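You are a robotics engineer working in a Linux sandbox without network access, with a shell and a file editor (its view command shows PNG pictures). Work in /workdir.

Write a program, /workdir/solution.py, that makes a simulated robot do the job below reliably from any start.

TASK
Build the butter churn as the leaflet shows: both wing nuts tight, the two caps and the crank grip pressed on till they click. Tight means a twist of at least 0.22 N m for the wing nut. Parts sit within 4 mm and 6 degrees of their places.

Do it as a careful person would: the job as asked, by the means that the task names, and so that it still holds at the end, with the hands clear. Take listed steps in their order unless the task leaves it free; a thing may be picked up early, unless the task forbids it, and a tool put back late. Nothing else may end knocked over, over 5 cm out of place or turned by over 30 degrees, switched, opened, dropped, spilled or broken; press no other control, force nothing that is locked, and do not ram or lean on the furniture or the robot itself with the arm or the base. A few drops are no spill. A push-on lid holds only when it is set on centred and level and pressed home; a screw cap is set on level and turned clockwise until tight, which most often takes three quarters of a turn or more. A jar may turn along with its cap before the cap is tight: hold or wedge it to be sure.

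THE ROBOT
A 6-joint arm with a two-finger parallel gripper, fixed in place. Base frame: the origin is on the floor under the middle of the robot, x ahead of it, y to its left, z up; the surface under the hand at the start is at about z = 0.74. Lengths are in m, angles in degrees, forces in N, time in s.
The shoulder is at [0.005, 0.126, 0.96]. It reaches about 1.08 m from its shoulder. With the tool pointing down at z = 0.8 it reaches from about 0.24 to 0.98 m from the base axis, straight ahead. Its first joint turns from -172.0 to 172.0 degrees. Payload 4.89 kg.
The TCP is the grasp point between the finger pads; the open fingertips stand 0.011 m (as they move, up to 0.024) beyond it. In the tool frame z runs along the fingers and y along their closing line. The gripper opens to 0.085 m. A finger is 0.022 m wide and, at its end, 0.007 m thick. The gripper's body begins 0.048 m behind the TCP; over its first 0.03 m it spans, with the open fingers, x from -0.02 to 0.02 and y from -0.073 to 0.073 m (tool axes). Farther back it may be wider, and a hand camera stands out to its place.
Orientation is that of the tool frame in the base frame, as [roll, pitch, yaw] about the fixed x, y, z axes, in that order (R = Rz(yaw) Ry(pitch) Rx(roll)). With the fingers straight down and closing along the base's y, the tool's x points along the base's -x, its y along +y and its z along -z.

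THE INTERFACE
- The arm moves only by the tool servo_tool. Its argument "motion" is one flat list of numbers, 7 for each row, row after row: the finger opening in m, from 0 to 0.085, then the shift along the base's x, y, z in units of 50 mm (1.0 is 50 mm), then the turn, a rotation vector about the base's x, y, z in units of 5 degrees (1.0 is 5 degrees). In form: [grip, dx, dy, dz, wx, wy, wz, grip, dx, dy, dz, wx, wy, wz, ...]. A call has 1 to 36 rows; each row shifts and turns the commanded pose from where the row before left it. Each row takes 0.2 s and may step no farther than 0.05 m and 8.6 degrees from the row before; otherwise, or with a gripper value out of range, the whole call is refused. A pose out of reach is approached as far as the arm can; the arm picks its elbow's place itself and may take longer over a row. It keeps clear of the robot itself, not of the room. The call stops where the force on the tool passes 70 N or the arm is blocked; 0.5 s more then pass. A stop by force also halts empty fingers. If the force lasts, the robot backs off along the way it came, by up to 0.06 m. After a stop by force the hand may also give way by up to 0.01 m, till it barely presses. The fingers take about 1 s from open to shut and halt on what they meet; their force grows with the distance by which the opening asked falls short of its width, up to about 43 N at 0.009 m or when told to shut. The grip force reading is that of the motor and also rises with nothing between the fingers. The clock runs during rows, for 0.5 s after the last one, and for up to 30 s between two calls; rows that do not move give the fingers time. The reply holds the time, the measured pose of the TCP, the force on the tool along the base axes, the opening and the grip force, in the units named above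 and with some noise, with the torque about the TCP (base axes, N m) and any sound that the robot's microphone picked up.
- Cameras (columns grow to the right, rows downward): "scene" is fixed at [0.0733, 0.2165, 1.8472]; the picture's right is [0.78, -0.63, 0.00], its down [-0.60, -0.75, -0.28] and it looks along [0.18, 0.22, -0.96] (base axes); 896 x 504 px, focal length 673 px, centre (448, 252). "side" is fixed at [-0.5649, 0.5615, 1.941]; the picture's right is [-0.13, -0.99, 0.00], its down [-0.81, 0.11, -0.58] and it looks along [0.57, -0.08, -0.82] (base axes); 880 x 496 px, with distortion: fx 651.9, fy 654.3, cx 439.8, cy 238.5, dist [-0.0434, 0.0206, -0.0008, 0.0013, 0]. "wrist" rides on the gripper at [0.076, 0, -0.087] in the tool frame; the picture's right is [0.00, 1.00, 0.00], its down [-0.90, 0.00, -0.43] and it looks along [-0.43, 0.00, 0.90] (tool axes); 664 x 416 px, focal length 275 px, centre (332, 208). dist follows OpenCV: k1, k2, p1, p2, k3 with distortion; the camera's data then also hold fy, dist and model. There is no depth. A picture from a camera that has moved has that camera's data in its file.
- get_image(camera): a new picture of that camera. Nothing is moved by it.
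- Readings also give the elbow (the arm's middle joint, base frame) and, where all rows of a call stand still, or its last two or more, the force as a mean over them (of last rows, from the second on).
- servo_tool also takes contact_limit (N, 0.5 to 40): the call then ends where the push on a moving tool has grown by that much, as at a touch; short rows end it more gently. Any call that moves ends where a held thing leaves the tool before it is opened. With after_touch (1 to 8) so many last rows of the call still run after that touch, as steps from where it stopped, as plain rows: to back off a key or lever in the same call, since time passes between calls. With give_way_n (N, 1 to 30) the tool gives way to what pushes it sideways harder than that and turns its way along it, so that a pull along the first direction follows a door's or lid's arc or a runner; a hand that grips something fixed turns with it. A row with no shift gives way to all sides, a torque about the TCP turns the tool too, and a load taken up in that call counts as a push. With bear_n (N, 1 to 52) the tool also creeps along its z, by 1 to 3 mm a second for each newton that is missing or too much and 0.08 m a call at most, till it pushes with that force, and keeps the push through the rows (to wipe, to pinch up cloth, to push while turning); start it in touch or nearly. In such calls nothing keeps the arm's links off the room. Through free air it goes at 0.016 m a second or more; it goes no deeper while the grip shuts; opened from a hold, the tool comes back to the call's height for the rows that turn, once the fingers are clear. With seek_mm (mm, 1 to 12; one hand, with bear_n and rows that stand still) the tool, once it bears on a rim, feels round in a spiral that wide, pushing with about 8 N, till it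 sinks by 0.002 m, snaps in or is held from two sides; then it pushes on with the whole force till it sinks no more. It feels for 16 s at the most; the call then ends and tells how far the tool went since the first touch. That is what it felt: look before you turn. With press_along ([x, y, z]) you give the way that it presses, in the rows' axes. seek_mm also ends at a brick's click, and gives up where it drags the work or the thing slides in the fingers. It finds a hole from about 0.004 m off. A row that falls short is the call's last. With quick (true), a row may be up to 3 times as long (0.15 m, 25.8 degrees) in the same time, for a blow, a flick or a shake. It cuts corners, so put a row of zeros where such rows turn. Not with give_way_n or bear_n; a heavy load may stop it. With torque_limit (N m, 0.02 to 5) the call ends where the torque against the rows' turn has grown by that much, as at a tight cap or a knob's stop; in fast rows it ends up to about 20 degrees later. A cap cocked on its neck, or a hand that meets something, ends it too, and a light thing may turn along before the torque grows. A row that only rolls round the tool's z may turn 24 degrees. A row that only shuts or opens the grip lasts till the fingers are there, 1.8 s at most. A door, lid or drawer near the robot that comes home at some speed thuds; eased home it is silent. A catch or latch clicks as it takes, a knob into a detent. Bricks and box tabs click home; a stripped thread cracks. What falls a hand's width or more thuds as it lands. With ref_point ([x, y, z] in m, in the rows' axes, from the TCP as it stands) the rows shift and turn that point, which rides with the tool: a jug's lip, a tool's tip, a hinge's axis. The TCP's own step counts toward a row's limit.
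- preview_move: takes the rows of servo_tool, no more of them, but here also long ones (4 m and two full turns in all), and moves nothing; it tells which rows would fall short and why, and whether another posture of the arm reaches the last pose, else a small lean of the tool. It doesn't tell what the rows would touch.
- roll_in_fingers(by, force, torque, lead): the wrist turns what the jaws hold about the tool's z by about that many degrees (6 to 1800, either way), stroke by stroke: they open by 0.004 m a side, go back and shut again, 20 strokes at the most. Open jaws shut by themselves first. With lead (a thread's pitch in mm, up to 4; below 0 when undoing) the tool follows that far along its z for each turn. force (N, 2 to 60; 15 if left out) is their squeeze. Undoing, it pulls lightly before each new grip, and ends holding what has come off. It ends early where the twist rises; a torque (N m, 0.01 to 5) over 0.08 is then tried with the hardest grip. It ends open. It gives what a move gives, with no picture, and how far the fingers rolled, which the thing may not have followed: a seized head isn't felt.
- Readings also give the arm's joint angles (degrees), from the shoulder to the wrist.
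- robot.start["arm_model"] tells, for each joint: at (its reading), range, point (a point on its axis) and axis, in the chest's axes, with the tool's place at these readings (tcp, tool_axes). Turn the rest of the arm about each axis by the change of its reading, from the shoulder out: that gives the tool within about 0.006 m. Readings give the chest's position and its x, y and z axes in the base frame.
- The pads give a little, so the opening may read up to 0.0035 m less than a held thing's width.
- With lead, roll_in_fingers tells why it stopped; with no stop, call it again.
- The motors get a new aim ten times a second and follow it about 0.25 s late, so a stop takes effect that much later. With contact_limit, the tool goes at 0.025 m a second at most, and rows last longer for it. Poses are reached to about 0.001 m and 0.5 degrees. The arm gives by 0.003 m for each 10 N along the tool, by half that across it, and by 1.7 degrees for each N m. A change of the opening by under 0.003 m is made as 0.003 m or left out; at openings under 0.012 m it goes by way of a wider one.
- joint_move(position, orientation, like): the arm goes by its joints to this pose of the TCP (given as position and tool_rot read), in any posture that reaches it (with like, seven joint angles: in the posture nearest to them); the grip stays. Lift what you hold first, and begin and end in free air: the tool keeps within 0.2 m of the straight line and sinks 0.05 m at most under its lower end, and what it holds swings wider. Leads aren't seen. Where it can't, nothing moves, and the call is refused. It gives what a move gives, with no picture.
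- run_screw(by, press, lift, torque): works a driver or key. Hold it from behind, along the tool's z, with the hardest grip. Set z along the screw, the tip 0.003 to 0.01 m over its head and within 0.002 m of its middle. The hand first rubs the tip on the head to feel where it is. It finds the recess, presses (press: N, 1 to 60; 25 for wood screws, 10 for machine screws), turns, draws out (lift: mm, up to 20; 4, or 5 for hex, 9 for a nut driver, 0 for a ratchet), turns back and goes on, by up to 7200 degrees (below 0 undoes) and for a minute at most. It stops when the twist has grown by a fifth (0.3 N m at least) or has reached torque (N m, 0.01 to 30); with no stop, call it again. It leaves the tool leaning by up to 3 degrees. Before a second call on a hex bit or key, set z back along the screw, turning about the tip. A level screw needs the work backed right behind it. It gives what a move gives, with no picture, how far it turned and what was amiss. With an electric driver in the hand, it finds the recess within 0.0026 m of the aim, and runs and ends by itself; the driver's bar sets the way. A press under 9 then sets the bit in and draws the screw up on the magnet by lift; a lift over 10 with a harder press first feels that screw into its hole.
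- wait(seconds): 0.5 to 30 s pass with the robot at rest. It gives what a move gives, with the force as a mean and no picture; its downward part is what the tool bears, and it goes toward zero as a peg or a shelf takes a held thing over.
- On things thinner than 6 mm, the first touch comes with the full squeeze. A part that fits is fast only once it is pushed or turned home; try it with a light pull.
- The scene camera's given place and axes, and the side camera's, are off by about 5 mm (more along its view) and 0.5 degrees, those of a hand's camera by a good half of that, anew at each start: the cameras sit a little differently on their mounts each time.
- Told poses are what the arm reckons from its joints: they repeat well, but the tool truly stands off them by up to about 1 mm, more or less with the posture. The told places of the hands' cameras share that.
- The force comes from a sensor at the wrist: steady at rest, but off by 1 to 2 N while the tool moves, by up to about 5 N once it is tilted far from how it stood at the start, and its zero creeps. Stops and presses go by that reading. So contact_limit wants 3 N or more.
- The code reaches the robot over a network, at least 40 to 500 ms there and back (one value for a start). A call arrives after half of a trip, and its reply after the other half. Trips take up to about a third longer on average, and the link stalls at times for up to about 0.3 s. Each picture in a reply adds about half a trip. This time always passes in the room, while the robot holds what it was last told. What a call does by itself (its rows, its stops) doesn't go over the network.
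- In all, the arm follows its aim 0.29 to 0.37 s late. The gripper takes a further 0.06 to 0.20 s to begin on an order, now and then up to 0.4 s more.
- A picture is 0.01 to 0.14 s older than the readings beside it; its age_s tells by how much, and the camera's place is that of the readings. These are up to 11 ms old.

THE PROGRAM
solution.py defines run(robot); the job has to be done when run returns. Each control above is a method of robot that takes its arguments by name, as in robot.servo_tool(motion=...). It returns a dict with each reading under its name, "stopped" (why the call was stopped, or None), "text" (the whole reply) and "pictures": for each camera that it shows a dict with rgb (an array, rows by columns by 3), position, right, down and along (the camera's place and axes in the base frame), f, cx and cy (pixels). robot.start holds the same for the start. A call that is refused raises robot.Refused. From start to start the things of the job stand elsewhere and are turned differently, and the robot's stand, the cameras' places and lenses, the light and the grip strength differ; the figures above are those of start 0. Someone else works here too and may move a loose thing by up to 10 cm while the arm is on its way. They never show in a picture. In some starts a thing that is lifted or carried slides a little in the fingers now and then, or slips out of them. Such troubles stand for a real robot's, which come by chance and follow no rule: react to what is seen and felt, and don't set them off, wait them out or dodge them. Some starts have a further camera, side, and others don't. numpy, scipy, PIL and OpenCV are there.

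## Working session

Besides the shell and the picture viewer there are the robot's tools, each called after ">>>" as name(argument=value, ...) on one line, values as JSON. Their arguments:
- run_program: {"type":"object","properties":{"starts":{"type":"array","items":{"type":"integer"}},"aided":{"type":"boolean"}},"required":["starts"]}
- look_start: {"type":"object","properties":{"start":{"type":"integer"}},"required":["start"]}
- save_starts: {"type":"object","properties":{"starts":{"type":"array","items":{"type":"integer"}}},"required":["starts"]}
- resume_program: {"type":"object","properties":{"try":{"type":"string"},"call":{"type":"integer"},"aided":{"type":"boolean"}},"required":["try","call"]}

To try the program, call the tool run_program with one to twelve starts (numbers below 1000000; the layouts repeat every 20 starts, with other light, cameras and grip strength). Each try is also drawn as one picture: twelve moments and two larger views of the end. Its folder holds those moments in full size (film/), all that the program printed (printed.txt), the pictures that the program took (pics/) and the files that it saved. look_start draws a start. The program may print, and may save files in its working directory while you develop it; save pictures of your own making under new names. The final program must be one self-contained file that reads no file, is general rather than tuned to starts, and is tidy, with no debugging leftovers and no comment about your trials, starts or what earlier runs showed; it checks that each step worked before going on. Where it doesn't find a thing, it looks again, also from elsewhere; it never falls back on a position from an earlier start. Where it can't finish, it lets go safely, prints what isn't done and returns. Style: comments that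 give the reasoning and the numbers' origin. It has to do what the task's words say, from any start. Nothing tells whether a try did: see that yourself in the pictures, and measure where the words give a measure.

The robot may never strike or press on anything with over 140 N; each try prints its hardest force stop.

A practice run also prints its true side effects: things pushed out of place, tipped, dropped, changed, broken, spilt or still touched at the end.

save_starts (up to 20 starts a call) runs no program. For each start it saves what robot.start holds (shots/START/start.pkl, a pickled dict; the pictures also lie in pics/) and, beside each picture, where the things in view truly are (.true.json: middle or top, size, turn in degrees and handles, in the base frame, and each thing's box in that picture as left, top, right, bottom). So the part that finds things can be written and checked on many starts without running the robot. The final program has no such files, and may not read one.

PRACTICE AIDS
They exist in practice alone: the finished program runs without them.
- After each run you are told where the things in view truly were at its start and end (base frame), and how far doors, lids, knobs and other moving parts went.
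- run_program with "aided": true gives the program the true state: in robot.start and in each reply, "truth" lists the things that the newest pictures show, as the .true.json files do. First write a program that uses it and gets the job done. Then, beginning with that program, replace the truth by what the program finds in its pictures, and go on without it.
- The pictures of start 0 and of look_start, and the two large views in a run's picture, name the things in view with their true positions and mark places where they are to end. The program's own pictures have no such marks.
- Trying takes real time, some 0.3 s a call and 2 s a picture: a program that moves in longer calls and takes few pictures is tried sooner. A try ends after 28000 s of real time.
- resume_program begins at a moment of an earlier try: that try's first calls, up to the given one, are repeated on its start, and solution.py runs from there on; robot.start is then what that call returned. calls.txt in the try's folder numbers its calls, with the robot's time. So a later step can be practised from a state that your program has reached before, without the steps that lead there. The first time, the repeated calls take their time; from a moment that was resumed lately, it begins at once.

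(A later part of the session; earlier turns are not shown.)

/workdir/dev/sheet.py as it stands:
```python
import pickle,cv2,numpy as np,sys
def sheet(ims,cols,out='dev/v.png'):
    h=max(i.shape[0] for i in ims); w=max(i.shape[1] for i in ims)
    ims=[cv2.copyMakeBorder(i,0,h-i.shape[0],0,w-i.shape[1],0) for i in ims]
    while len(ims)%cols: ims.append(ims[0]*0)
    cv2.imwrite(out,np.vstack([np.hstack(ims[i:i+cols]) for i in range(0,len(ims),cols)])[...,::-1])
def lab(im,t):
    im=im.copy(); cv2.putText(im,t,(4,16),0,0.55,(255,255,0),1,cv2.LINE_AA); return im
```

```bash
cd /workdir; sed -n 88,262p src/6_job.py; tail -30 src/6_job.py
```

```text
class Job(Bench):
    """Takes the parts one by one and builds them in."""

    def __init__(self, robot):
        super().__init__(robot)
        self.taken_from = None       # where the part in the fingers stood
        self.placed = None           # the present step's part, once it is let go on its seat
        self.tried_headings = []     # at which the fingers failed to get hold of the present part

    # ---- where things belong

    def built(self, shape):
        return next(thing for thing in self.things if thing.shape is shape and thing.built)

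    def spot_on(self, where):
        """The level pose, turned like the stand, at a point given in a built part's frame."""
        shape, point = where
        return at(*apply(self.built(shape).pose, point), yaw_of(self.built(STAND).pose))

    def seat(self, step):
        """The part's pose on its seat. The wheel is turned so that a gap meets the gear's tooth."""
        seat = self.spot_on(step.seat)
        if step.shape is WHEEL:
            off = wrap(yaw_of(self.built(GEAR).pose) - yaw_of(seat), PITCH[GEAR])
            return seat @ at(yaw=-off * PITCH[WHEEL] / PITCH[GEAR])
        return seat

    def seated_hand(self, step, in_hand):
        """The hand's pose with the part on its seat, in the turn that suits the hand best."""
        seat = self.seat(step)
        period = 5 if step.shape is NUT else step.shape.period or 5
        hands = [seat @ at(yaw=turn) @ inv(in_hand) for turn in np.arange(0, 360, period)]
        return min(hands, key=lambda hand: abs(wrap(yaw_of(hand) - yaw_of(seat) - step.heading)))

    # ---- looking

    def overlook(self, point, heading, radius=0.0, aside=0.0):
        """A picture from as straight above `point` as shows all within `radius` of it."""
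        distance = max(130.0, 2 * radius)
        # The picture's edge is 11 degrees behind the vertical.
        back = max(radius + 8 - 0.19 * distance, 0)
        hand = at(*point, heading) @ at(-MOUNT[0, 3] - back, aside, distance - MOUNT[2, 3])
        hand[2, 3] = max(hand[2, 3], self.safe_height(hand, at(*point)))
        self.travel(within_reach(hand))
        return self.arm.look()

    def measure(self, thing, views, spread, starts=(), **options):
        """Fits a thing anew, and keeps the result if the views do show it. Returns whether they do."""
        pose, share = best_fit(thing.shape, [thing.pose, *starts], views, spread, self.others(thing), **options)
        if share > SEEN:
            thing.pose = pose
        return share > SEEN

    def holding(self, step):
        return self.held is not None and abs(self.arm.width - step.width) < 3.5

    def check_hold(self, step, view):
        """Measures the part in the fingers. Returns how far it has slid since it was last measured."""
        if not self.holding(step):
            raise Trouble("it is not in the fingers")
        shape, pads = step.shape, view.hand @ at(z=-18)
        # The pads fix its place across the closing line; along them it can slide and swing.
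        pose, share = best_fit(shape, [view.hand @ self.in_hand], [view], (0.5, 0.3, 0.5, 0.7, 0.7, 2), pivot=pads)
        slid = [pads @ frame((x, 0, z), (0, swing, 0)) @ at(z=18) @ self.in_hand
                for x, z, swing in ((0, 0, 0), (0, -4, 0), (0, -9, 0), (3, -2, 0), (-3, -2, 0), (0, 0, 8), (0, 0, -8))]
        other, other_share = best_fit(shape, with_turns(shape, slid), [view], (2, 0.3, 2, 1, 4, 3), pivot=pads,
                                      reaches=(8, 5, 3, 2, 2))
        if other_share > share + 0.12:   # the looser fit gains up to 0.1 by its freedom alone
            pose, share = other, other_share
        if share < SEEN:
            return 0.0
        before, self.in_hand = self.in_hand, inv(view.hand) @ pose
        return norm((self.in_hand - before)[:3, 3])

    def find_stand_again(self):
        """Looks for the stand from above, with the large parts that are built on it and have gone with it."""
        stand, things = self.built(STAND), self.things
        large = [thing for thing in things if thing.built and thing.shape.radius > 45]
        churn = Shape("stand", max(thing.shape.period for thing in large),
                      *(slab.moved(inv(stand.pose) @ thing.pose) for thing in large for slab in thing.shape.slabs))
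        self.things = [thing for thing in things if not thing.built]
        try:
            found = self.search(churn, stand.pose[:3, 3])[0].pose
        finally:
            self.things = things
        turn = wrap(yaw_of(found) - yaw_of(stand.pose), churn.period)
        shift = at(*found[:2, 3], stand.pose[2, 3], yaw_of(stand.pose) + turn) @ inv(stand.pose)
        for thing in things:
            if thing.built:
                thing.pose = shift @ thing.pose

    # ---- picking up

    def room(self, hand, opening, things):
        """How far the hand stays from these things."""
        points = apply(hand, hand_points(opening))
        return min(thing.shape.clearance(apply(inv(thing.pose), points)).min() for thing in things)

    def choose_hold(self, step, thing, view=None):
        """The hand's pose in the part's frame: clear of the neighbours, camera towards the robot if it can be."""
        options = []
        for hold in step.holds:
            hold = at(z=step.tips + finger_length(step.width)) @ hold
            hand, seated = thing.pose @ hold, self.seated_hand(step, inv(hold))
            above = at(z=step.shape.height - step.tips + 6) @ hand
            if max(abs(wrist_roll(hand)), abs(wrist_roll(seated))) > 160 or norm(within_reach(above) - above) > 0.1:
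                continue
            room = self.room(hand, step.width + 16, self.others(thing))
            own = self.room(hand, step.width + 16, [thing])
            tried = sum(abs(wrap(yaw_of(hand) - heading, 180)) < 30 for heading in self.tried_headings)
            cluttered = clutter(hand, step.width, thing, view) if view else 0
            # In degrees of heading: a mm too close to a neighbour weighs 30, a mm of reach 0.5, 1 % of clutter 50,
            # a degree of lean 20.
            cost = (abs(wrap(yaw_of(hand) - bearing(hand[:2, 3])))
                    + abs(wrap(yaw_of(seated) - yaw_of(self.built(STAND).pose) - step.heading))
                    + 30 * max(10 - room, 0) + 100 * max(1 - own, 0) + 0.5 * norm(hand[:2, 3])
                    + 5000 * cluttered + 20 * tilt_of(hold) + 200 * tried)
            options.append((cost, len(options), hold))
        if not options:
            raise Trouble("it lies out of reach")
        return min(options)[2]

    def find(self, step):
        """The next loose part for this step, and a picture from just above it."""
        shape, around = step.shape, self.built(STAND).pose[:3, 3]
        thing = next((thing for thing in self.things if thing.shape is shape and not thing.built), None)
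        for _ in range(5):
            thing = thing or self.search(shape, around)[0]
            before, lean = thing.pose, {BRIDGE: 0.5, SHAFT: 1.0}.get(shape, 0)
            heading = yaw_of(before @ self.choose_hold(step, thing))
            view = self.overlook(apply(before, [0, 0, shape.height]), heading, shape.radius)
            near = leans(before, view) if shape is SHAFT else scan(shape, view, before[2, 3], before[:2, 3], 15, count=1)
            if not self.measure(thing, [view], (2, 2, 0.3, lean, lean, 3), with_turns(shape, [before, *near])):
                print(f"The {shape.name} is no longer where it was.")
                self.things.remove(thing)
                thing, around = None, before[:3, 3]
            elif norm((thing.pose - before)[:3, 3]) < 8:   # else the picture is a slanted one, and is taken anew
                if shape in PITCH:
                    thing.pose = true_turn(shape, thing.pose, view)
                return thing, view
        raise Trouble("it can't be made out from close by")

    def pick(self, step):
        arm, shape = self.arm, step.shape
        thing, top_view = self.find(step)
        hold = self.choose_hold(step, thing, top_view)
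        above = at(z=shape.height - step.tips + 6)
        arm.opening = step.width + 16
        self.travel(thing.pose @ above @ hold)
        view = arm.look()
        # Two views give its height too; it may have come off its stick.
        lean, others = {BRIDGE: 2.0, SHAFT: 0.5}.get(shape, 0), self.others(thing)
        spread = np.array((2, 2, 2 * (shape is not SHAFT), lean, lean, 3 * (shape.period != ROUND)))
        starts = [at(z=-fall) @ thing.pose for fall in ((0, 8) if shape in ON_STICKS else (0,))]
        pose, _ = best_fit(shape, starts, [top_view, view], spread, others, reaches=(4, 3, 2, 2))
        # The new picture has to show it on its own, for it may have been moved since the first.
        if fit(shape, pose, [view], spread / 4, others, reaches=(2, 2))[1] < SEEN - 0.05:
            raise Trouble("it has moved")
        thing.pose = pose
        arm.settle(pose @ above @ hold, (0, 0, -20), 0.6)
        spare = max(-step.tips, 0)   # fingertips that are to reach below the part may meet the ground first
        self.tried_headings.append(yaw_of(arm.pose))
        if arm.feel(pose @ hold, 6, 4 + spare) > 2 + spare:
            raise Trouble("the fingers met something on their way down")
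        if arm.stopped:   # they grow longer as they shut
            arm.run([at(z=1.2) @ arm.aim])
        arm.set_opening(step.width - 10)   # 9 short of its width gives the full squeeze
        self.held, self.in_hand, self.taken_from = thing, inv(arm.pose) @ pose, pose
        self.in_hand[1, 3] = inv(hold)[1, 3]   # the pads have centred it
        if not self.holding(step):
            raise Trouble("the fingers have missed it")
        self.tried_headings.pop()
        arm.lift(25, pace=10)
            self.rise()

    def withdraw(self):
        """Puts back what the hand still holds, and takes the hand clear."""
        arm = self.arm
        if self.held:
            back = self.taken_from @ inv(self.in_hand)
            self.travel(at(z=25) @ back)
            arm.feel(back, 5)
            self.held.pose, self.held = self.taken_from, None
            arm.set_opening(arm.width + 12)
        arm.lift(max(SURVEY_HEIGHT - arm.aim[2, 3], 0))


def run(robot):
    job, left = Job(robot), list(STEPS)
    try:
        job.take_stock()
        while left:
            job.carry_out(left[0])
            left.pop(0)
        job.set_crank()
        unheard = len(CLICKING) - job.arm.clicks
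        print("The churn is built." if unheard <= 0 else f"The churn is built, but {unheard} of its push fits did not click.")
    except Trouble as trouble:
        print(f"Given up: {trouble}. Not built in: {', '.join(step.shape.name for step in left) or 'nothing'}.")
    try:
        job.withdraw()
    except Trouble as trouble:
        print(f"The hand could not be taken clear: {trouble}.")
```

```bash
cd /workdir; cat src/1_geometry.py src/4_arm.py; cat dev/e3.py | head -150
```

```text
"""Builds the butter churn of the leaflet, guided by the wrist camera and the wrist's force sensor.

Every part is modelled as a stack of flat slabs. A part is found by matching the model's outline and
colour to pictures from above, and measured by fitting the model's edges to closer pictures. It is
measured again in the fingers, brought onto its seat under a force limit, and looked at once more
after the hand has let go.

Lengths are in mm, angles in degrees, forces in N. A pose is a 4 x 4 matrix. The "hand" frame is the
tool frame turned upright: origin at the TCP, z up along the fingers, y along their closing line and
x the way the wrist camera looks (the hand's "heading").
"""
from copy import copy

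import cv2
import numpy as np
from numpy.linalg import inv, norm
from scipy.spatial.transform import Rotation


class Trouble(Exception):
    """A step did not work; the message says how."""


# ---------------------------------------------------------------------------------------- geometry

def frame(place=(0, 0, 0), turn=(0, 0, 0)):
    """The pose with this origin and this rotation vector."""
    pose = np.eye(4)
    pose[:3, :3] = Rotation.from_rotvec(turn, degrees=True).as_matrix()
    pose[:3, 3] = place
    return pose


def at(x=0.0, y=0.0, z=0.0, yaw=0.0):
    return frame((x, y, z), (0, 0, yaw))


def apply(pose, points):
    return np.asarray(points, float) @ pose[:3, :3].T + pose[:3, 3]


def turn_of(pose):
    return Rotation.from_matrix(pose[:3, :3]).as_rotvec(degrees=True)


def yaw_of(pose):
    return np.degrees(np.arctan2(pose[1, 0] - pose[0, 1], pose[0, 0] + pose[1, 1]))


def tilt_of(pose):
    return np.degrees(np.arccos(min(pose[2, 2], 1.0)))


def level(pose):
    return at(*pose[:3, 3], yaw_of(pose))


def wrap(angle, period=360.0):
    return (angle + period / 2) % period - period / 2


def bearing(point):
    return np.degrees(np.arctan2(point[1], point[0]))


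def towards(angle):
    return np.array([np.cos(np.radians(angle)), np.sin(np.radians(angle))])

# --------------------------------------------------------------------------------------------- arm

def shoulder_angle(point):
    """The first joint's angle with the TCP above `point`: its axis is at x = 60, the wrist 134 beside the arm."""
    offset = np.asarray(point)[:2] - [60, 0]
    return bearing(offset) - np.degrees(np.arcsin(min(134 / norm(offset), 1)))


def wrist_roll(hand):
    """The last joint's angle; it stops at about 170 either way."""
    return wrap(shoulder_angle(hand[:3, 3]) - yaw_of(hand))


def within_reach(hand):
    """The pose, drawn in or pushed out to where the arm reaches with the fingers about down.

    Upper arm and forearm span 817 from the shoulder at z = 960 to a wrist 242 above and 100 behind the TCP.
    Close by, the wrist would meet the robot's body; preview_move gave those limits.
    """
    wrist = apply(hand, (0, 0, 242))
    place = wrist[:2] * max(np.interp(wrist[2] - 242, [800, 900, 1020, 1110], [310, 355, 420, 435]) / norm(wrist[:2]), 1)
    farthest = np.hypot(np.sqrt(812 ** 2 - (wrist[2] - 960) ** 2) + 100, 134)
    place = [60, 0] + (place - [60, 0]) * min(farthest / norm(place - [60, 0]), 1)
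    return at(*place - wrist[:2]) @ hand


def path(start, goal, pace, ease=False):
    """Poses on the straight way to `goal`, at most `pace` and 8 degrees apart, rolling the way the wrist can."""
    swing = (shoulder_angle(goal[:3, 3]) - shoulder_angle(start[:3, 3])) - (wrist_roll(goal) - wrist_roll(start))
    leans = [turn_of(inv(level(pose)) @ pose) for pose in (start, goal)]
    count = max(norm((goal - start)[:3, 3]) / pace, (abs(swing) + norm(leans[1] - leans[0])) / 8)
    shares = np.linspace(0, 1, int(count * (1.6 if ease else 1)) + 2)[1:]
    if ease:
        shares = (1 - np.cos(np.pi * shares)) / 2
    return [at(*(start + share * (goal - start))[:3, 3], yaw_of(start) + share * swing)
            @ frame(turn=leans[0] + share * (leans[1] - leans[0])) for share in shares]


class Arm:
    """Moves the hand and keeps its latest readings."""

    def __init__(self, robot):
        self.robot, self.mount, self.opening = robot, MOUNT, OPEN
        self.clicks = 0   # push fits heard to snap on, less those heard to pop off
        self.read(robot.start)
        self.aim = self.pose   # rows add to the commanded pose, which the readings miss by up to 0.6

    def read(self, reply):
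        tool = frame(1000 * np.array(reply["position"]))
        tool[:3, :3] = Rotation.from_euler("xyz", reply["tool_rot"], degrees=True).as_matrix()
        self.pose = tool @ inv(TOOL)
        self.width = 1000 * reply["gripper_width"]
        self.force, self.torque = np.array(reply["ft_force"]), np.array(reply["ft_torque"])
        self.stopped, self.text = reply["stopped"], reply["text"]
        heard = " ".join(line for line in self.text.splitlines() if line.startswith("heard"))
        self.clicks += heard.count("snap") - heard.count("pop")

    def run(self, poses, **limits):
        """Sends one row for each pose. Returns whether the robot cut the call short."""
        for first in range(0, len(poses), 36):
            rows, aims = [], [self.aim]
            for pose in poses[first:first + 36]:
                # The robot rounds a row to 0.1; rounding here keeps the sum of the rows known.
                shift, turn = (pose - aims[-1])[:3, 3].round(1), turn_of(pose @ inv(aims[-1])).round(1)
                rows += [self.opening / 1000, *shift / 50, *turn / 5]
                aims.append(frame(aims[-1][:3, 3] + shift, turn) @ at(*-aims[-1][:3, 3]) @ aims[-1])
            try:
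                self.read(self.robot.servo_tool(motion=[float(value) for value in rows], **limits))
            except self.robot.Refused as refusal:
                raise Trouble(f"the robot refused a move ({refusal})") from refusal
            self.aim = self.pose if self.stopped or "bear_n" in limits else aims[-1]
            if self.stopped:
                if "on the row's line" in self.text:   # after a touch, the command keeps its sideways miss
                    nearest = min(aims, key=lambda aim: norm((aim - self.pose)[:3, 3]))
                    self.aim = at(z=(self.pose - nearest)[2, 3]) @ nearest
                return True
        return False

    def move(self, *goals, pace=45):
        """Goes through free air by way of `goals`, and rests at the last so that the readings are steady."""
        for _ in range(2):   # a second time if the reckoned aim proves wrong, as it may after a push
            poses = [self.aim]
            for goal in goals:
                poses += path(poses[-1], goal, pace, ease=True) + [goal]
            if self.run([within_reach(pose) for pose in poses[1:] + [goal]]):
                raise Trouble(f"a move was cut short ({self.stopped})")
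            miss = norm((self.pose - goal)[:3, 3])
            if miss < 2:
                return
            self.aim, goals = self.pose, [goal]
            if "out of reach" in self.text:   # as near as it gets: good enough for a look, and a touch is felt anyway
                return
        if miss > 4:
            raise Trouble("the arm fell short of its aim")

    def feel(self, goal, limit, doubt=4.0):
        """Goes towards `goal` until the push has grown by `limit`. Returns how far short of it the hand stopped.

        A fingertip that meets something rigid strikes with about 4 N for each mm a second. So the hand
        goes at 15 mm a second, and at 6 over the last stretch, of length `doubt`, where it expects to touch.
        """
        way = (goal - self.aim)[:3, 3]
        near = at(*-way * min(doubt / (norm(way) + 1e-9), 1)) @ goal
        self.run(path(self.aim, near, 3) + path(near, goal, 1.2), contact_limit=limit)
        return (self.pose - goal)[2, 3]

    def lift(self, height, pace=45):
        self.move(within_reach(at(z=height) @ self.aim), pace=pace)

    def roll(self, goal, pace, about=(0, 0, 0), sink=0.0, **limits):
        """Rolls about the vertical through `about` (hand frame) until the last joint is at `goal`.

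        A rising joint angle is clockwise from above. The first row stands still, and so lasts until
        the fingers are at their opening.
        """
        turn, axis = wrist_roll(self.aim) - goal, at(*apply(self.aim, about))
        return self.run([axis @ at(z=-sink * share, yaw=turn * share) @ inv(axis) @ self.aim
                         for share in np.linspace(0, 1, int(abs(turn) / pace) + 2)], **limits)

    def set_opening(self, opening):
        self.opening = float(np.clip(opening, 0, OPEN))
        self.run([self.aim] * 3)

    def settle(self, goal, point, tolerance):
        """Brings `point` (hand frame) to within `tolerance` of where `goal` has it, in x and y.

        The arm ends each move up to 0.6 off its aim and ignores smaller corrections, but the readings
        show the miss, and it differs with each approach. So the hand steps aside and comes back.
        """
        self.move(goal)
        for turn in range(0, 12 * 137, 137):
            if norm((apply(self.pose, point) - apply(goal, point))[:2]) < tolerance * (1 + turn / 1500):
                break
            # A miss that keeps its direction is an error in the reckoned aim; a quarter of each is put down to that.
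            self.aim = at(*(self.pose - self.aim)[:3, 3] / 4) @ self.aim
            self.run([at(*3 * towards(turn), 1) @ goal, goal, goal, goal])

    def look(self):
        picture = self.robot.get_image(camera="wrist")["pictures"]["wrist"]
        hand = self.pose.copy()
        # The picture's axes tell the hand's turn more finely than the readings' tenths of a degree.
        axes = np.transpose([picture["right"], picture["down"], picture["along"]])
        hand[:3, :3] = Rotation.from_matrix(axes @ MOUNT[:3, :3].T).as_matrix()
        return View(picture, hand, self.mount, self.width)

from ed import *
between('6','def at_headings','ANY_WAY =','''def at_headings(headings):
    return [at(yaw=heading) for heading in headings]


def by_wall(radius, lean=0):
    """Holds with one finger inside a ring's wall and one outside. A hand that leans back reaches farther."""
    return [hold @ frame((0, -radius, 0), (0, -lean, 0)) for hold in at_headings(range(0, 360, 15))]


''')
sub('6','holds:   where the hand may take it: (x, y, heading) in the part\'s frame','holds:   the poses in which the hand may take it, in the part\'s frame and but for their height')
sub('6','4, 75, by_wall(56.5), heading=35','4, 75, by_wall(56.5) + by_wall(56.5, 20), heading=35')
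sub('6','[(x, 0, heading) for x in (-30, 30) for heading in (0, 180)]','[at(x, yaw=heading) for x in (-30, 30) for heading in (0, 180)]')
sub('6','''        for x, y, turn in step.holds:
            hold = at(x, y, step.tips + finger_length(step.width), turn)
''','''        for hold in step.holds:
            hold = at(z=step.tips + finger_length(step.width)) @ hold
''')
sub('6','''            # In degrees of heading: a mm too close to a neighbour weighs 30, a mm of reach 0.5, 1 % of clutter 50.
''','''            # In degrees of heading: a mm too close to a neighbour weighs 30, a mm of reach 0.5, 1 % of clutter 50,
            # a degree of lean 20.
''')
sub('6','+ 5000 * cluttered + 200 * tried)','+ 5000 * cluttered + 20 * tilt_of(hold) + 200 * tried)')
sub('4','''    place, height = hand[:2, 3], hand[2, 3]
    place = place * max(np.interp(height, [800, 900, 1020, 1110], [310, 355, 420, 435]) / norm(place), 1)
    farthest = np.hypot(np.sqrt(812 ** 2 - (height + 242 - 960) ** 2) + 100, 134)
    place = [60, 0] + (place - [60, 0]) * min(farthest / norm(place - [60, 0]), 1)
    return at(*place - hand[:2, 3]) @ hand
''','''    wrist = apply(hand, (0, 0, 242))
    place = wrist[:2] * max(np.interp(wrist[2] - 242, [800, 900, 1020, 1110], [310, 355, 420, 435]) / norm(wrist[:2]), 1)
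    farthest = np.hypot(np.sqrt(812 ** 2 - (wrist[2] - 960) ** 2) + 100, 134)
    place = [60, 0] + (place - [60, 0]) * min(farthest / norm(place - [60, 0]), 1)
    return at(*place - wrist[:2]) @ hand
''')
sub('4','to where the arm reaches with the fingers down.','to where the arm reaches with the fingers about down.')
# leaning shaft
sub('6','''            before, lean = thing.pose, 0.5 * (shape is BRIDGE)
''','''            before, lean = thing.pose, {BRIDGE: 0.5, SHAFT: 1.0}.get(shape, 0)
''')
sub('6','''            starts = with_turns(shape, [before, *scan(shape, view, before[2, 3], before[:2, 3], 15, count=1)])
            if not self.measure(thing, [view], (2, 2, 0.3, lean, lean, 3), starts):
''','''            near = leans(before, view) if shape is SHAFT else scan(shape, view, before[2, 3], before[:2, 3], 15, count=1)
            if not self.measure(thing, [view], (2, 2, 0.3, lean, lean, 3), with_turns(shape, [before, *near])):
''')
sub('6','lean, others = 2 * (shape is BRIDGE), self.others(thing)','lean, others = {BRIDGE: 2.0, SHAFT: 0.5}.get(shape, 0), self.others(thing)')
sub('6','''        if turned or norm((pose - seat)[:3, 3]) > 3.5 or tilt_of(pose) > 5:
''','''        # The shaft may lean by 6 degrees in its socket, until the lid centres it.
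        if turned or norm((pose - seat)[:3, 3]) > 3.5 or tilt_of(pose) > (8 if shape is SHAFT else 5):
''')
sub('5','with its tip up to 14 off either way','with its tip up to 16 off either way')
sub('5','upright[:2, 3], 14, count=8)','upright[:2, 3], 16, count=8)')
sub('6','''        if other_share > share + 0.08:
''','''        if other_share > share + 0.12:   # the looser fit gains up to 0.1 by its freedom alone
''')
sub('6','''        # A part that catches stops 7 or more short. How far the shaft hangs below the fingers is the least sure.
        slack = 6 if step.shape is SHAFT else 3.5 if step.rest else 2.5
''','''        # A part that catches stops 6 or more short. How far the shaft hangs below the fingers is the least sure.
        slack = 6 if step.shape is SHAFT else 4.5 if step.rest else 2.5
''')
sub('6','''            arm.roll(STROKE_END, 8, self.in_hand[:3, 3], sink, torque_limit=TIGHT)
''','''            arm.roll(STROKE_END, 8, self.in_hand[:3, 3], sink, torque_limit=TIGHT)
        elif step.shape is GEAR:   # ever smaller swings leave shaft and dashers in the middle of their play
            middle = at(*apply(arm.aim, self.in_hand[:3, 3]))
            arm.move(*(middle @ at(yaw=turn) @ inv(middle) @ arm.aim for turn in (12, -10, 8, -6, 4, -2, 0)))
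''')
```

```bash
cd /workdir; ls runs | tail -20; cat dev/x2.py; grep -n "" runs/031_start15/log.txt | sed -n 1,400p | cut -c1-210 | awk 'NR>100' | head -120
```

```text
027_start2
027_start5
027_start7
027_start8
028_start12
029_start12
030_start101
030_start103
030_start104
030_start106
030_start109
030_start110
030_start112
030_start113
030_start114
030_start15
030_start17
030_start19
031_start101
031_start15
_wr = within_reach
def run(robot):
    global within_reach
    def within_reach(hand):
        out = _wr(hand); wrist = apply(out, (0, 0, 242)); far = np.hypot(np.sqrt(812 ** 2 - (wrist[2] - 960) ** 2) + 100, 134) - 35
        d = wrist[:2] - [60, 0]
        return at(*d * (min(far / norm(d), 1) - 1)) @ out
    job = Job(Proxy(robot, 0))
    def f():
        job.take_stock()
        for step in STEPS[:4]: job.carry_out(step)
        job.withdraw()
    guarded(f)
```

```bash
cd /workdir; wc -l runs/031_start15/log.txt; grep -n "== step" runs/031_start15/log.txt; awk '/== step.*1 /,0' runs/031_start15/log.txt | cut -c1-220 | head -70; echo; cat runs/031_start15/printed.txt | tail -20
```

```text
82 runs/031_start15/log.txt

The pot: the hand met something on its way down.
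The pot: the hand met something on its way down.
The pot: the hand met something on its way down.
The pot: the hand met something on its way down.
The pot: the hand met something on its way down.
ep.shape.name); _carry(self, step)
                                                                       ~~~~~~^^^^^^^^^^^^
  File "solution.py", line 1310, in carry_out
    raise Trouble(f"the {step.shape.name} could not be built in") from trouble
<run_path>.Trouble: the pot could not be built in
```

```bash
cd /workdir; cat dev/debug.py; cat dev/full.py; cat dev/t6.py dev/t4.py
```

```text
# ======================================================================= development hooks only
import pickle, os, time, traceback, sys
np.set_printoptions(precision=2, suppress=True, linewidth=170)
SHAPES = {s.name: s for s in [STAND, *KIT]}
LOG = open('log.txt', 'w'); CROPS = []; VIEWS = []
import builtins
def log(*a): builtins.print(*a, file=LOG, flush=True)
def six(T): return np.r_[T[:3, 3], turn_of(inv(level(T)) @ T)[:2], yaw_of(T)]
class Proxy:
    def __init__(s, r, n): s.r, s.n, s.start, s.Refused = r, n, r.start, r.Refused
    def __getattr__(s, name):
        def f(**k):
            s.n += 1; r = getattr(s.r, name)(**k)
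            lim = {a: b for a, b in k.items() if a != 'motion'}
            if name != 'get_image':
                extra = [l.replace('the force on the tool changed by as much as was asked; the commanded pose now lies on the row\'s line, as far along as the tool got', 'TOUCH') for l in r['text'].split('\n') if l.split(':')[0] not in KNOWN]
                m = [l for l in r['text'].split('\n') if l.startswith('mean force')]
                if lim and lim!={'contact_limit':8} or extra or r['stopped'] or VERBOSE: log(f'   #{s.n}', name[:5], lim, np.array(r['position']) * 1000, 'yaw', round(wrap(r['tool_rot'][2] + 180), 1), 'F', m[0][12:] if m else r['ft_force'], 'T', r['ft_torque'], 'w', round(r['gripper_width'] * 1000, 1), r['gripper_force'], extra or '')
            return r
        return f
KNOWN = {'stops so far', 'mean force', 'clock', 'position', 'tool_rot', 'ft_force', 'ft_torque', 'gripper_width', 'gripper_force', 'joint angles', 'elbow', "joints allow a turn about the tool's z of", 'chest position', 'chest axes'}
VERBOSE = False
def logged(inner):
    def f(shape, pose, views, spread, others=(), **k):
        out, share = inner(shape, pose, views, spread, others, **k)
        fr = sys._getframe(1); who = fr.f_code.co_name
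        if who == '<genexpr>': who = 'proud'
        if who == 'measure': who = fr.f_back.f_code.co_name
        if who not in ('identify', 'best_fit', '<listcomp>', '<lambda>', 'true_turn'):
            pose = pose[0] if isinstance(pose, list) else pose
            v = views[-1]; ref = inv(v.hand) if who == 'check_hold' else np.eye(4); d = six(ref @ out) - six(ref @ pose); d[5] = wrap(d[5])
            log(f'  {len(CROPS)} {who} {shape.name} v{[getattr(x, "n", -1) for x in views]} {share:.2f}', six(ref @ out), 'd', d)
            CROPS.append((v.n, shape.name, out, [(o.shape.name, o.pose.copy()) for o in others], share, pose))
        return out, share
    return f
fit = logged(fit); best_fit = logged(best_fit)
_feel = Arm.feel
def feel(self, goal, *a):
    short = _feel(self, goal, *a); log(f'   short {sys._getframe(1).f_code.co_name} {short:.1f}', (self.pose - goal)[:2, 3]); return short
Arm.feel = feel
_print = builtins.print
def print(*a, **k):
    if 'file' not in k: log('!!', *a)
    _print(*a, **k)
_look = Arm.look
def look(self):
    r = self.robot; got = []
    class Tap:
        def get_image(s, **k): got.append(r.get_image(**k)); return got[0]
    self.robot = Tap()
    try: v = _look(self)
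    finally: self.robot = r
    v.n = len(VIEWS); VIEWS.append((got[0]['pictures']['wrist'], v.hand, v.opening)); return v
Arm.look = look
def save(job, tag):
    a = job.arm
    pickle.dump(dict(n=a.robot.n, things=[(t.shape.name, t.pose, t.built) for t in job.things], held=job.things.index(job.held) if job.held else None,
                     rest={k: v for k, v in job.__dict__.items() if k not in ('arm', 'things', 'held', 'placed')}, arm={k: v for k, v in a.__dict__.items() if k != 'robot'}), open(f'state_{tag}.pkl', 'wb'))
    log(f'== {tag} call {a.robot.n} real {time.time() - T0:.0f} sim', a.text.split('\n')[0], 'clicks', a.clicks)
def load(robot, path):
    S = pickle.load(open(path, 'rb')); job = Job(Proxy(robot, S['n'])); job.arm.__dict__.update(S['arm']); job.__dict__.update(S['rest']); job.tried_headings = []
    for n, p, b in S['things']: job.things.append(Thing(SHAPES[n], p)); job.things[-1].built = b
    job.held = None if S['held'] is None else job.things[S['held']]
    return job
T0 = time.time()
def finish(job):
    pickle.dump((VIEWS, CROPS, job.arm.mount), open('views.pkl', 'wb'))

_carry = Job.carry_out
def carry(self, step):
    save(self, str(STEPS.index(step))); log('#####', step.shape.name); _carry(self, step)
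Job.carry_out = carry
JOBS = []
_init = Job.__init__
def init(self, robot): _init(self, robot); JOBS.append(self)
Job.__init__ = init
_run = run
def guarded(f):
    try: f()
    except Exception: traceback.print_exc(file=LOG); builtins.print(traceback.format_exc()[-300:])
    save(JOBS[-1], 'end'); finish(JOBS[-1])
def run(robot): guarded(lambda: _run(Proxy(robot, 0)))
def resume(robot, folder, first, last=17):
    job = load(robot, f'/workdir/runs/{folder}/state_{first}.pkl')
    def f():
        for step in STEPS[first:last]: job.carry_out(step)
        if last == 17: job.set_crank()
        job.withdraw()
    guarded(f)
import sys,glob,re,numpy as np
np.set_printoptions(precision=1,suppress=True,linewidth=200)
for d in sorted(sum((glob.glob(f'/workdir/runs/{r}_start*') for r in sys.argv[1:]),[])):
    L=[re.match(r'\s+(\d+) check_hold (.*?) v\[(.*?)\] (\S+) \[(.*?)\] d \[(.*?)\]',l) for l in open(d+'/log.txt')]; L=[m for m in L if m]
    for a,b in zip(L[::2],L[1::2]):
        assert a[3]==b[3]
        if float(b[4])>float(a[4])+.06 or max(float(a[4]),float(b[4]))<.4: print(d.split('/')[-1],a[1],a[2][-6:],a[4],b[4],np.array(b[6].split(),float))
import sys,glob,re,numpy as np
for d in sorted(glob.glob(f'/workdir/runs/{sys.argv[1]}_start*'),key=lambda s:int(s.split('start')[1])):
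    out=[];st=None;cur=None
    for l in open(d+'/log.txt'):
        if l.startswith('#####'): cur=l[6:].strip(); out.append(f'\n   {cur[-6:]:7s}' if cur in('small gear','yellow cap','crank grip','dasher','splash lid') else f' | {cur[-6:]}')
        m=re.match(r'\s+\d+ (line_up|confirm) (.*?) v\[.*?\] (\S+) \[(.*?)\]',l)
        if m:
            y=float(m[4].split()[5])
            if m[2]=='stand': st=y
            elif m[2] in('shaft','small gear','crank wheel','dasher'):
                p={'shaft':90,'small gear':30,'crank wheel':360,'dasher':60}[m[2]]
                out.append(f' {m[2].split()[-1][0]}{(y-st+p/2)%p-p/2:+.1f}')
        m=re.match(r'\s+short lower (\S+)',l)
        if m and float(m[1])>2 and cur not in('flanged bush','wing nut'): out.append(f' [{m[1]}]')
        if l.startswith('!!'): out.append(' !!'+l[3:40].strip())
    print(d.split('/')[-1],''.join(out))
```

```bash
cd /workdir; awk '/##### .*pot/,0' runs/031_start15/log.txt | cut -c1-250 | head -50; echo; awk '/##### .*pot/,/##### shaft/' runs/030_start15/log.txt | cut -c1-250 | head -40; cd dev; python3 t6.py 030 | head -40
```

```text
##### pot
  12 find pot v[17] 0.63 [182.82 947.6  744.34   0.    -0.    -0.  ] d [-0.07  0.09 -0.03 -0.   -0.    0.  ]
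  13 pick pot v[17, 18] 0.57 [182.99 946.85 744.45   0.    -0.     0.  ] d [ 0.17 -0.75  0.11  0.   -0.    0.  ]
  14 pick pot v[18] 0.58 [182.98 946.81 744.36   0.    -0.     0.  ] d [-0.02 -0.04 -0.09  0.   -0.    0.  ]
   #50 servo {'contact_limit': 6} [237.4 932.2 843.7] yaw 74.9 F [1.3, 0.7, 1.6] T [-0.15, 0.2, 0.08] w 19.6 0.0 
   short pick 0.4 [-0.17 -0.03]
  15 check_hold pot v[19] 0.08 [-33.78  54.8  -94.13 -19.17   4.38 -75.03] d [-0.02 -1.7  -0.81  0.07 -0.71 -0.11]
  16 check_hold pot v[19] 0.15 [ -30.12   58.9  -105.7   -16.84    6.58  -74.56] d [  3.64   2.4  -12.37   2.4    1.49   0.35]
  17 check_hold pot v[20] 0.15 [-33.55  56.62 -92.73 -18.64   5.93 -74.75] d [0.21 0.12 0.6  0.6  0.84 0.17]
  18 check_hold pot v[20] 0.25 [ -30.17   58.85 -105.15  -17.32    6.89  -74.53] d [  3.59   2.35 -11.82   1.92   1.8    0.38]
  19 line_up stand v[20] 0.70 [355.55 587.78 739.82  -0.    -0.   -34.83] d [0.5  0.15 0.11 0.   0.   0.1 ]
   #58 servo {'contact_limit': 8} [354.8 530.2 886.7] yaw 0.3 F [-0.4, 0.5, -2.1] T [-0.04, 0.07, 0.02] w 4.3 33.3 ['stopped in row 4: TOUCH']
!! The pot: the hand met something on its way down.
  20 check_hold pot v[21] 0.18 [-33.89  56.25 -92.48 -18.88   5.56 -74.82] d [-0.14 -0.25  0.85  0.35  0.47  0.09]
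  21 check_hold pot v[21] 0.25 [ -31.09   57.94 -104.78  -17.39    6.66  -74.57] d [  2.67   1.44 -11.45   1.85   1.58   0.34]
  22 line_up stand v[21] 0.72 [355.67 587.87 739.92  -0.    -0.   -34.83] d [0.11 0.09 0.09 0.   0.   0.01]
   #65 servo {'contact_limit': 8} [355.5 531.3 887.1] yaw -0.2 F [0.2, 0.5, -1.9] T [-0.08, 0.11, 0.02] w 4.3 33.2 ['stopped in row 4: TOUCH']
!! The pot: the hand met something on its way down.
  23 check_hold pot v[22] 0.20 [-34.45  56.19 -92.83 -19.16   5.56 -74.84] d [-0.69 -0.31  0.5   0.08  0.47  0.08]
  24 check_hold pot v[22] 0.26 [ -31.76   57.38 -104.89  -17.97    6.41  -74.64] d [  2.     0.88 -11.56   1.27   1.32   0.28]
  25 line_up stand v[22] 0.71 [355.62 588.06 740.02  -0.    -0.   -34.81] d [-0.04  0.2   0.1   0.   -0.    0.02]
   #72 servo {'contact_limit': 8} [355.1 531.1 886.9] yaw 0.2 F [-0.9, -0.1, -1.9] T [0.0, -0.12, 0.02] w 4.3 33.4 ['stopped in row 4: TOUCH']
!! The pot: the hand met something on its way down.
  26 check_hold pot v[23] 0.19 [-34.54  56.28 -92.72 -19.19   5.66 -74.82] d [-0.79 -0.22  0.6   0.05  0.58  0.1 ]
  27 check_hold pot v[23] 0.27 [ -31.79   57.5  -104.73  -17.97    6.52  -74.62] d [  1.97   1.   -11.4    1.27   1.44   0.29]
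  28 line_up stand v[23] 0.72 [355.73 587.86 740.13  -0.    -0.   -34.82] d [ 0.11 -0.21  0.11  0.    0.   -0.01]
   #79 servo {'contact_limit': 8} [355.7 530.8 887.3] yaw 0.1 F [-0.7, 0.3, -1.8] T [-0.07, -0.02, 0.02] w 4.3 32.7 ['stopped in row 4: TOUCH']
!! The pot: the hand met something on its way down.
  29 check_hold pot v[24] 0.20 [-33.81  56.21 -92.91 -18.86   5.48 -74.84] d [-0.05 -0.29  0.42  0.38  0.39  0.08]
  30 check_hold pot v[24] 0.24 [ -32.17   57.99 -104.72  -18.13    6.89  -74.57] d [  1.59   1.49 -11.4    1.11   1.8    0.35]
  31 line_up stand v[24] 0.73 [355.74 587.91 740.14  -0.    -0.   -34.81] d [ 0.01  0.05  0.01  0.   -0.    0.01]
   #86 servo {'contact_limit': 8} [355.7 530.6 887. ] yaw 0.3 F [-0.3, 0.3, -1.8] T [-0.02, -0.09, 0.01] w 4.3 33.3 ['stopped in row 4: TOUCH']
!! The pot: the hand met something on its way down.
Traceback (most recent call last):
  File "solution.py", line 1305, in carry_out
    return self.attempt(step)
           ~~~~~~~~~~~~^^^^^^
  File "solution.py", line 1280, in attempt
    self.line_up(step)
    ~~~~~~~~~~~~^^^^^^
  File "solution.py", line 1116, in line_up
    self.travel(self.hover(step))
    ~~~~~~~~~~~^^^^^^^^^^^^^^^^^^
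  File "solution.py", line 754, in travel
    raise Trouble("the hand met something on its way down")
<run_path>.Trouble: the hand met something on its way down

The above exception was the direct cause of the following exception:

Traceback (most recent call last):

##### pot
  12 find pot v[17] 0.66 [182.86 946.95 744.4    0.    -0.    -0.  ] d [-0.07 -0.66  0.16  0.   -0.   -0.  ]
  13 pick pot v[17, 18] 0.66 [182.87 946.98 744.32   0.    -0.     0.  ] d [ 0.01  0.04 -0.08  0.   -0.    0.  ]
  14 pick pot v[18] 0.66 [182.89 947.01 744.25   0.    -0.     0.  ] d [ 0.02  0.03 -0.07  0.   -0.    0.  ]
   #49 servo {'contact_limit': 6} [197.5 892.3 843. ] yaw 15.1 F [0.7, -0.6, 0.1] T [0.08, 0.1, 0.01] w 20.4 0.0 
   short pick -0.1 [ 0.01 -0.11]
  15 check_hold pot v[19] 0.62 [  0.03  55.75 -99.25  -0.35  -0.19 -15.  ] d [ 0.09 -0.75 -0.47 -0.35 -0.19  0.  ]
  16 check_hold pot v[19] 0.62 [  0.03  55.75 -99.26  -0.35  -0.19 -15.  ] d [ 0.09 -0.75 -0.48 -0.35 -0.19  0.  ]
  17 check_hold pot v[20] 0.65 [  -0.69   55.55 -101.32   -0.55    0.14  -15.  ] d [-0.72 -0.19 -2.06 -0.2   0.33  0.  ]
  18 check_hold pot v[20] 0.65 [  -0.69   55.64 -101.38   -0.52    0.16  -15.  ] d [-0.72 -0.11 -2.13 -0.16  0.35  0.  ]
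  19 line_up stand v[20] 0.71 [355.72 587.88 739.84  -0.    -0.   -34.79] d [ 0.42 -0.17  0.13  0.    0.    0.1 ]
  20 check_hold pot v[21] 0.67 [  -0.64   55.67 -101.34   -0.48    0.14  -15.  ] d [ 0.05  0.11 -0.03  0.08 -0.    0.  ]
  21 check_hold pot v[21] 0.67 [  -0.64   55.68 -101.35   -0.47    0.14  -15.  ] d [ 0.05  0.12 -0.03  0.08 -0.    0.  ]
  22 line_up stand v[21] 0.57 [355.56 587.54 739.83  -0.    -0.   -34.87] d [-0.16 -0.34 -0.01  0.   -0.   -0.08]
   #60 servo {'contact_limit': 5} [356.2 530.8 870.1] yaw 0.2 F [-0.5, -0.5, -1.7] T [-0.11, -0.03, 0.01] w 4.1 32.5 
   short lower 0.3 [ 0.3 -0.3]
  23 confirm pot v[22, 23] 0.70 [355.97 587.18 769.27   0.09  -0.16 -14.8 ] d [ 0.41 -0.36  0.44  0.09 -0.16 -0.  ]
== 2 call 65 real 527 sim clock: 167.7 clicks 0
##### shaft
030_start101 40 shaft 0.62 0.76 [ 2.6  0.  -9.4  0.9 -1.8  9.2]
030_start103 161 ng nut 0.42 0.49 [-0.5  0.2 -0.2  2.   5.6  0.2]
030_start103 164 ng nut 0.44 0.53 [-0.2  0.1 -0.2  0.9  4.7 -1. ]
030_start103 219 k grip 0.64 0.73 [-0.4  0.1  1.4  0.3 -1.  -0. ]
030_start106 176 ck cap 0.62 0.68 [ 0.   0.1  1.2  1.  -2.3  0. ]
030_start110 27 shaft 0.65 0.72 [ 0.3 -0.  -0.5  0.6 -0.4  0.9]
030_start110 129 ng nut 0.41 0.49 [ 1.3 -0.2 -1.7 -1.9 -3.3  3. ]
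030_start110 153 l gear 0.28 0.76 [ 0.1 -0.  -4.9  0.1  0.2  0.1]
030_start110 186 ow cap 0.62 0.69 [ 1.8  0.  -2.5  0.2 -0.5  0. ]
030_start110 191 ow cap 0.67 0.74 [ 0.9  0.1 -0.3  0.8 -2.4  0. ]
030_start112 124 ng nut 0.47 0.55 [-0.2  0.1 -0.3  1.2  4.6 -1.7]
030_start113 101 washer 0.56 0.63 [ 0.3 -0.   0.3  1.6 -3.  -0. ]
030_start113 135 ng nut 0.46 0.55 [-0.6  0.1  2.6 -1.4 -4.7  1.9]
030_start113 143 ng nut 0.43 0.52 [ 0.4  0.  -1.4 -1.3 -3.   0.3]
030_start114 103 washer 0.60 0.66 [ 0.4 -0.1 -0.9 -0.4  2.  -0. ]
030_start114 186 ow cap 0.65 0.73 [ 1.4 -0.1 -2.2  0.4 -0.3  0. ]
030_start15 195 k grip 0.64 0.75 [-0.4  0.1  2.7  0.4 -0.3 -0. ]
030_start17 125 ng nut 0.41 0.49 [ 0.9 -0.2 -0.9 -1.7 -5.1  1.1]
030_start19 53 spacer 0.73 0.82 [ 0.9 -0.  -1.6 -0.6  0.7  0. ]
```

```bash
cd /workdir/dev; cat show.py; cat lib.py; python3 show.py 031_start15 15-18 660
```

```text
"""show.py RUN a-b|a,b,c [size] : crops of logged fits;  show.py RUN v1,v2 : whole views"""
from lib import *
SH={s.name:s for s in [STAND,*KIT]}
run=glob.glob(f'/workdir/runs/{sys.argv[1]}*')[0]; V,C,mount=pickle.load(open(run+'/views.pkl','rb'))
view=lambda n:View(V[n][0],V[n][1],mount,V[n][2])
if __name__=='__main__':
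    ims=[]; size=int(sys.argv[3]) if len(sys.argv)>3 else 260
    for a in sys.argv[2].split(','):
        if a[0]=='v': ims.append(lab(V[int(a[1:])][0]['rgb'],a)); continue
        for i in range(int(a.split('-')[0]),min(int(a.split('-')[-1])+1,len(C))):
            n,name,pose,oth,share,_=C[i]; ims.append(crop(view(n),[(SH[name],pose,[Thing(SH[k],p) for k,p in oth])],size,text=f'{i} {share:.2f}'))
    sheet(ims,max(1,min(len(ims),1330//max(i.shape[1] for i in ims))),'/workdir/dev/v.png')
import sys,glob,pickle,time,json; sys.path.insert(0,'/workdir/dev')
for _f in sorted(glob.glob('/workdir/src/[0-9]_*.py')): exec(compile(open(_f).read(),_f,'exec'))
from sheet import sheet,lab
from tab import truth
np.set_printoptions(precision=2,suppress=True,linewidth=170)
def handpose(c,r):
    T=np.eye(4); T[:3,:3]=Rotation.from_matrix(np.array([c['right'],c['down'],c['along']]).T@MOUNT[:3,:3].T).as_matrix(); T[:3,3]=np.array(r['position'])*1000; return T
def survey(s):
    pics=pickle.load(open(f'/workdir/runs/010_start{s}/pics.pkl','rb'))[0]
    vs=[View(c,handpose(c,r),MOUNT,85) for c,r,_ in pics]
    m=calibrate(vs)
    return [View(c,handpose(c,r),m,85) for c,r,_ in pics]
def crop(v,items,size=300,pad=8,gamma=.7,text=''):
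    """items: list of (shape,pose,others)"""
    uv=[v.project(visible_edges(sh,p,v,o)[0]) for sh,p,o in items]
    a=np.vstack(uv) if sum(map(len,uv)) else np.array([[0,0],[663,415.]])
    lo=np.clip(a.min(0)-pad,0,[640,400]).astype(int); hi=np.clip(a.max(0)+pad,lo+10,[664,416]).astype(int); s=size/max(hi-lo)
    im=cv2.resize((255*(np.clip(v.image[lo[1]:hi[1],lo[0]:hi[0]],0,255)/255)**gamma).astype(np.uint8),None,fx=s,fy=s,interpolation=cv2.INTER_CUBIC)
    for k,u in enumerate(uv):
        for q in (u-lo+.5)*s-.5: cv2.circle(im,(int(q[0]*16),int(q[1]*16)),10,[(0,255,255),(255,0,255),(255,255,0)][k%3],-1,cv2.LINE_AA,4)
    return lab(im,text)
KIND={'churn stand':STAND,'rubber seat':SEAT,'churn pot':POT,'square shaft':SHAFT,'wooden dasher':DASHER,'wooden spacer':SPACER,'splash lid':LID,'churn bridge':BRIDGE,'flanged bush':BUSH,'small gear':GEAR,'thrust washer':WASHER,'crank wheel':WHEEL,'wing nut':NUT,'shaft cap':SHAFT_CAP}
def true_poses(s):
    out=[]
    for t in truth(s%20):
        sh=KIND[t['name']]; T=at(t['centre'][0]*1000,t['centre'][1]*1000,t['foot_top_z'][0]*1000,t['yaw'])
        if sh is BRIDGE: T=T@at(0,25.3)
        if sh is WHEEL: out+=[(AXLE_CAP,T@at(-30.6,119.3),0),(GRIP,T@at(27.4,119.4),0)]
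        out.append((sh,T,t['tilt']))
    return out
```

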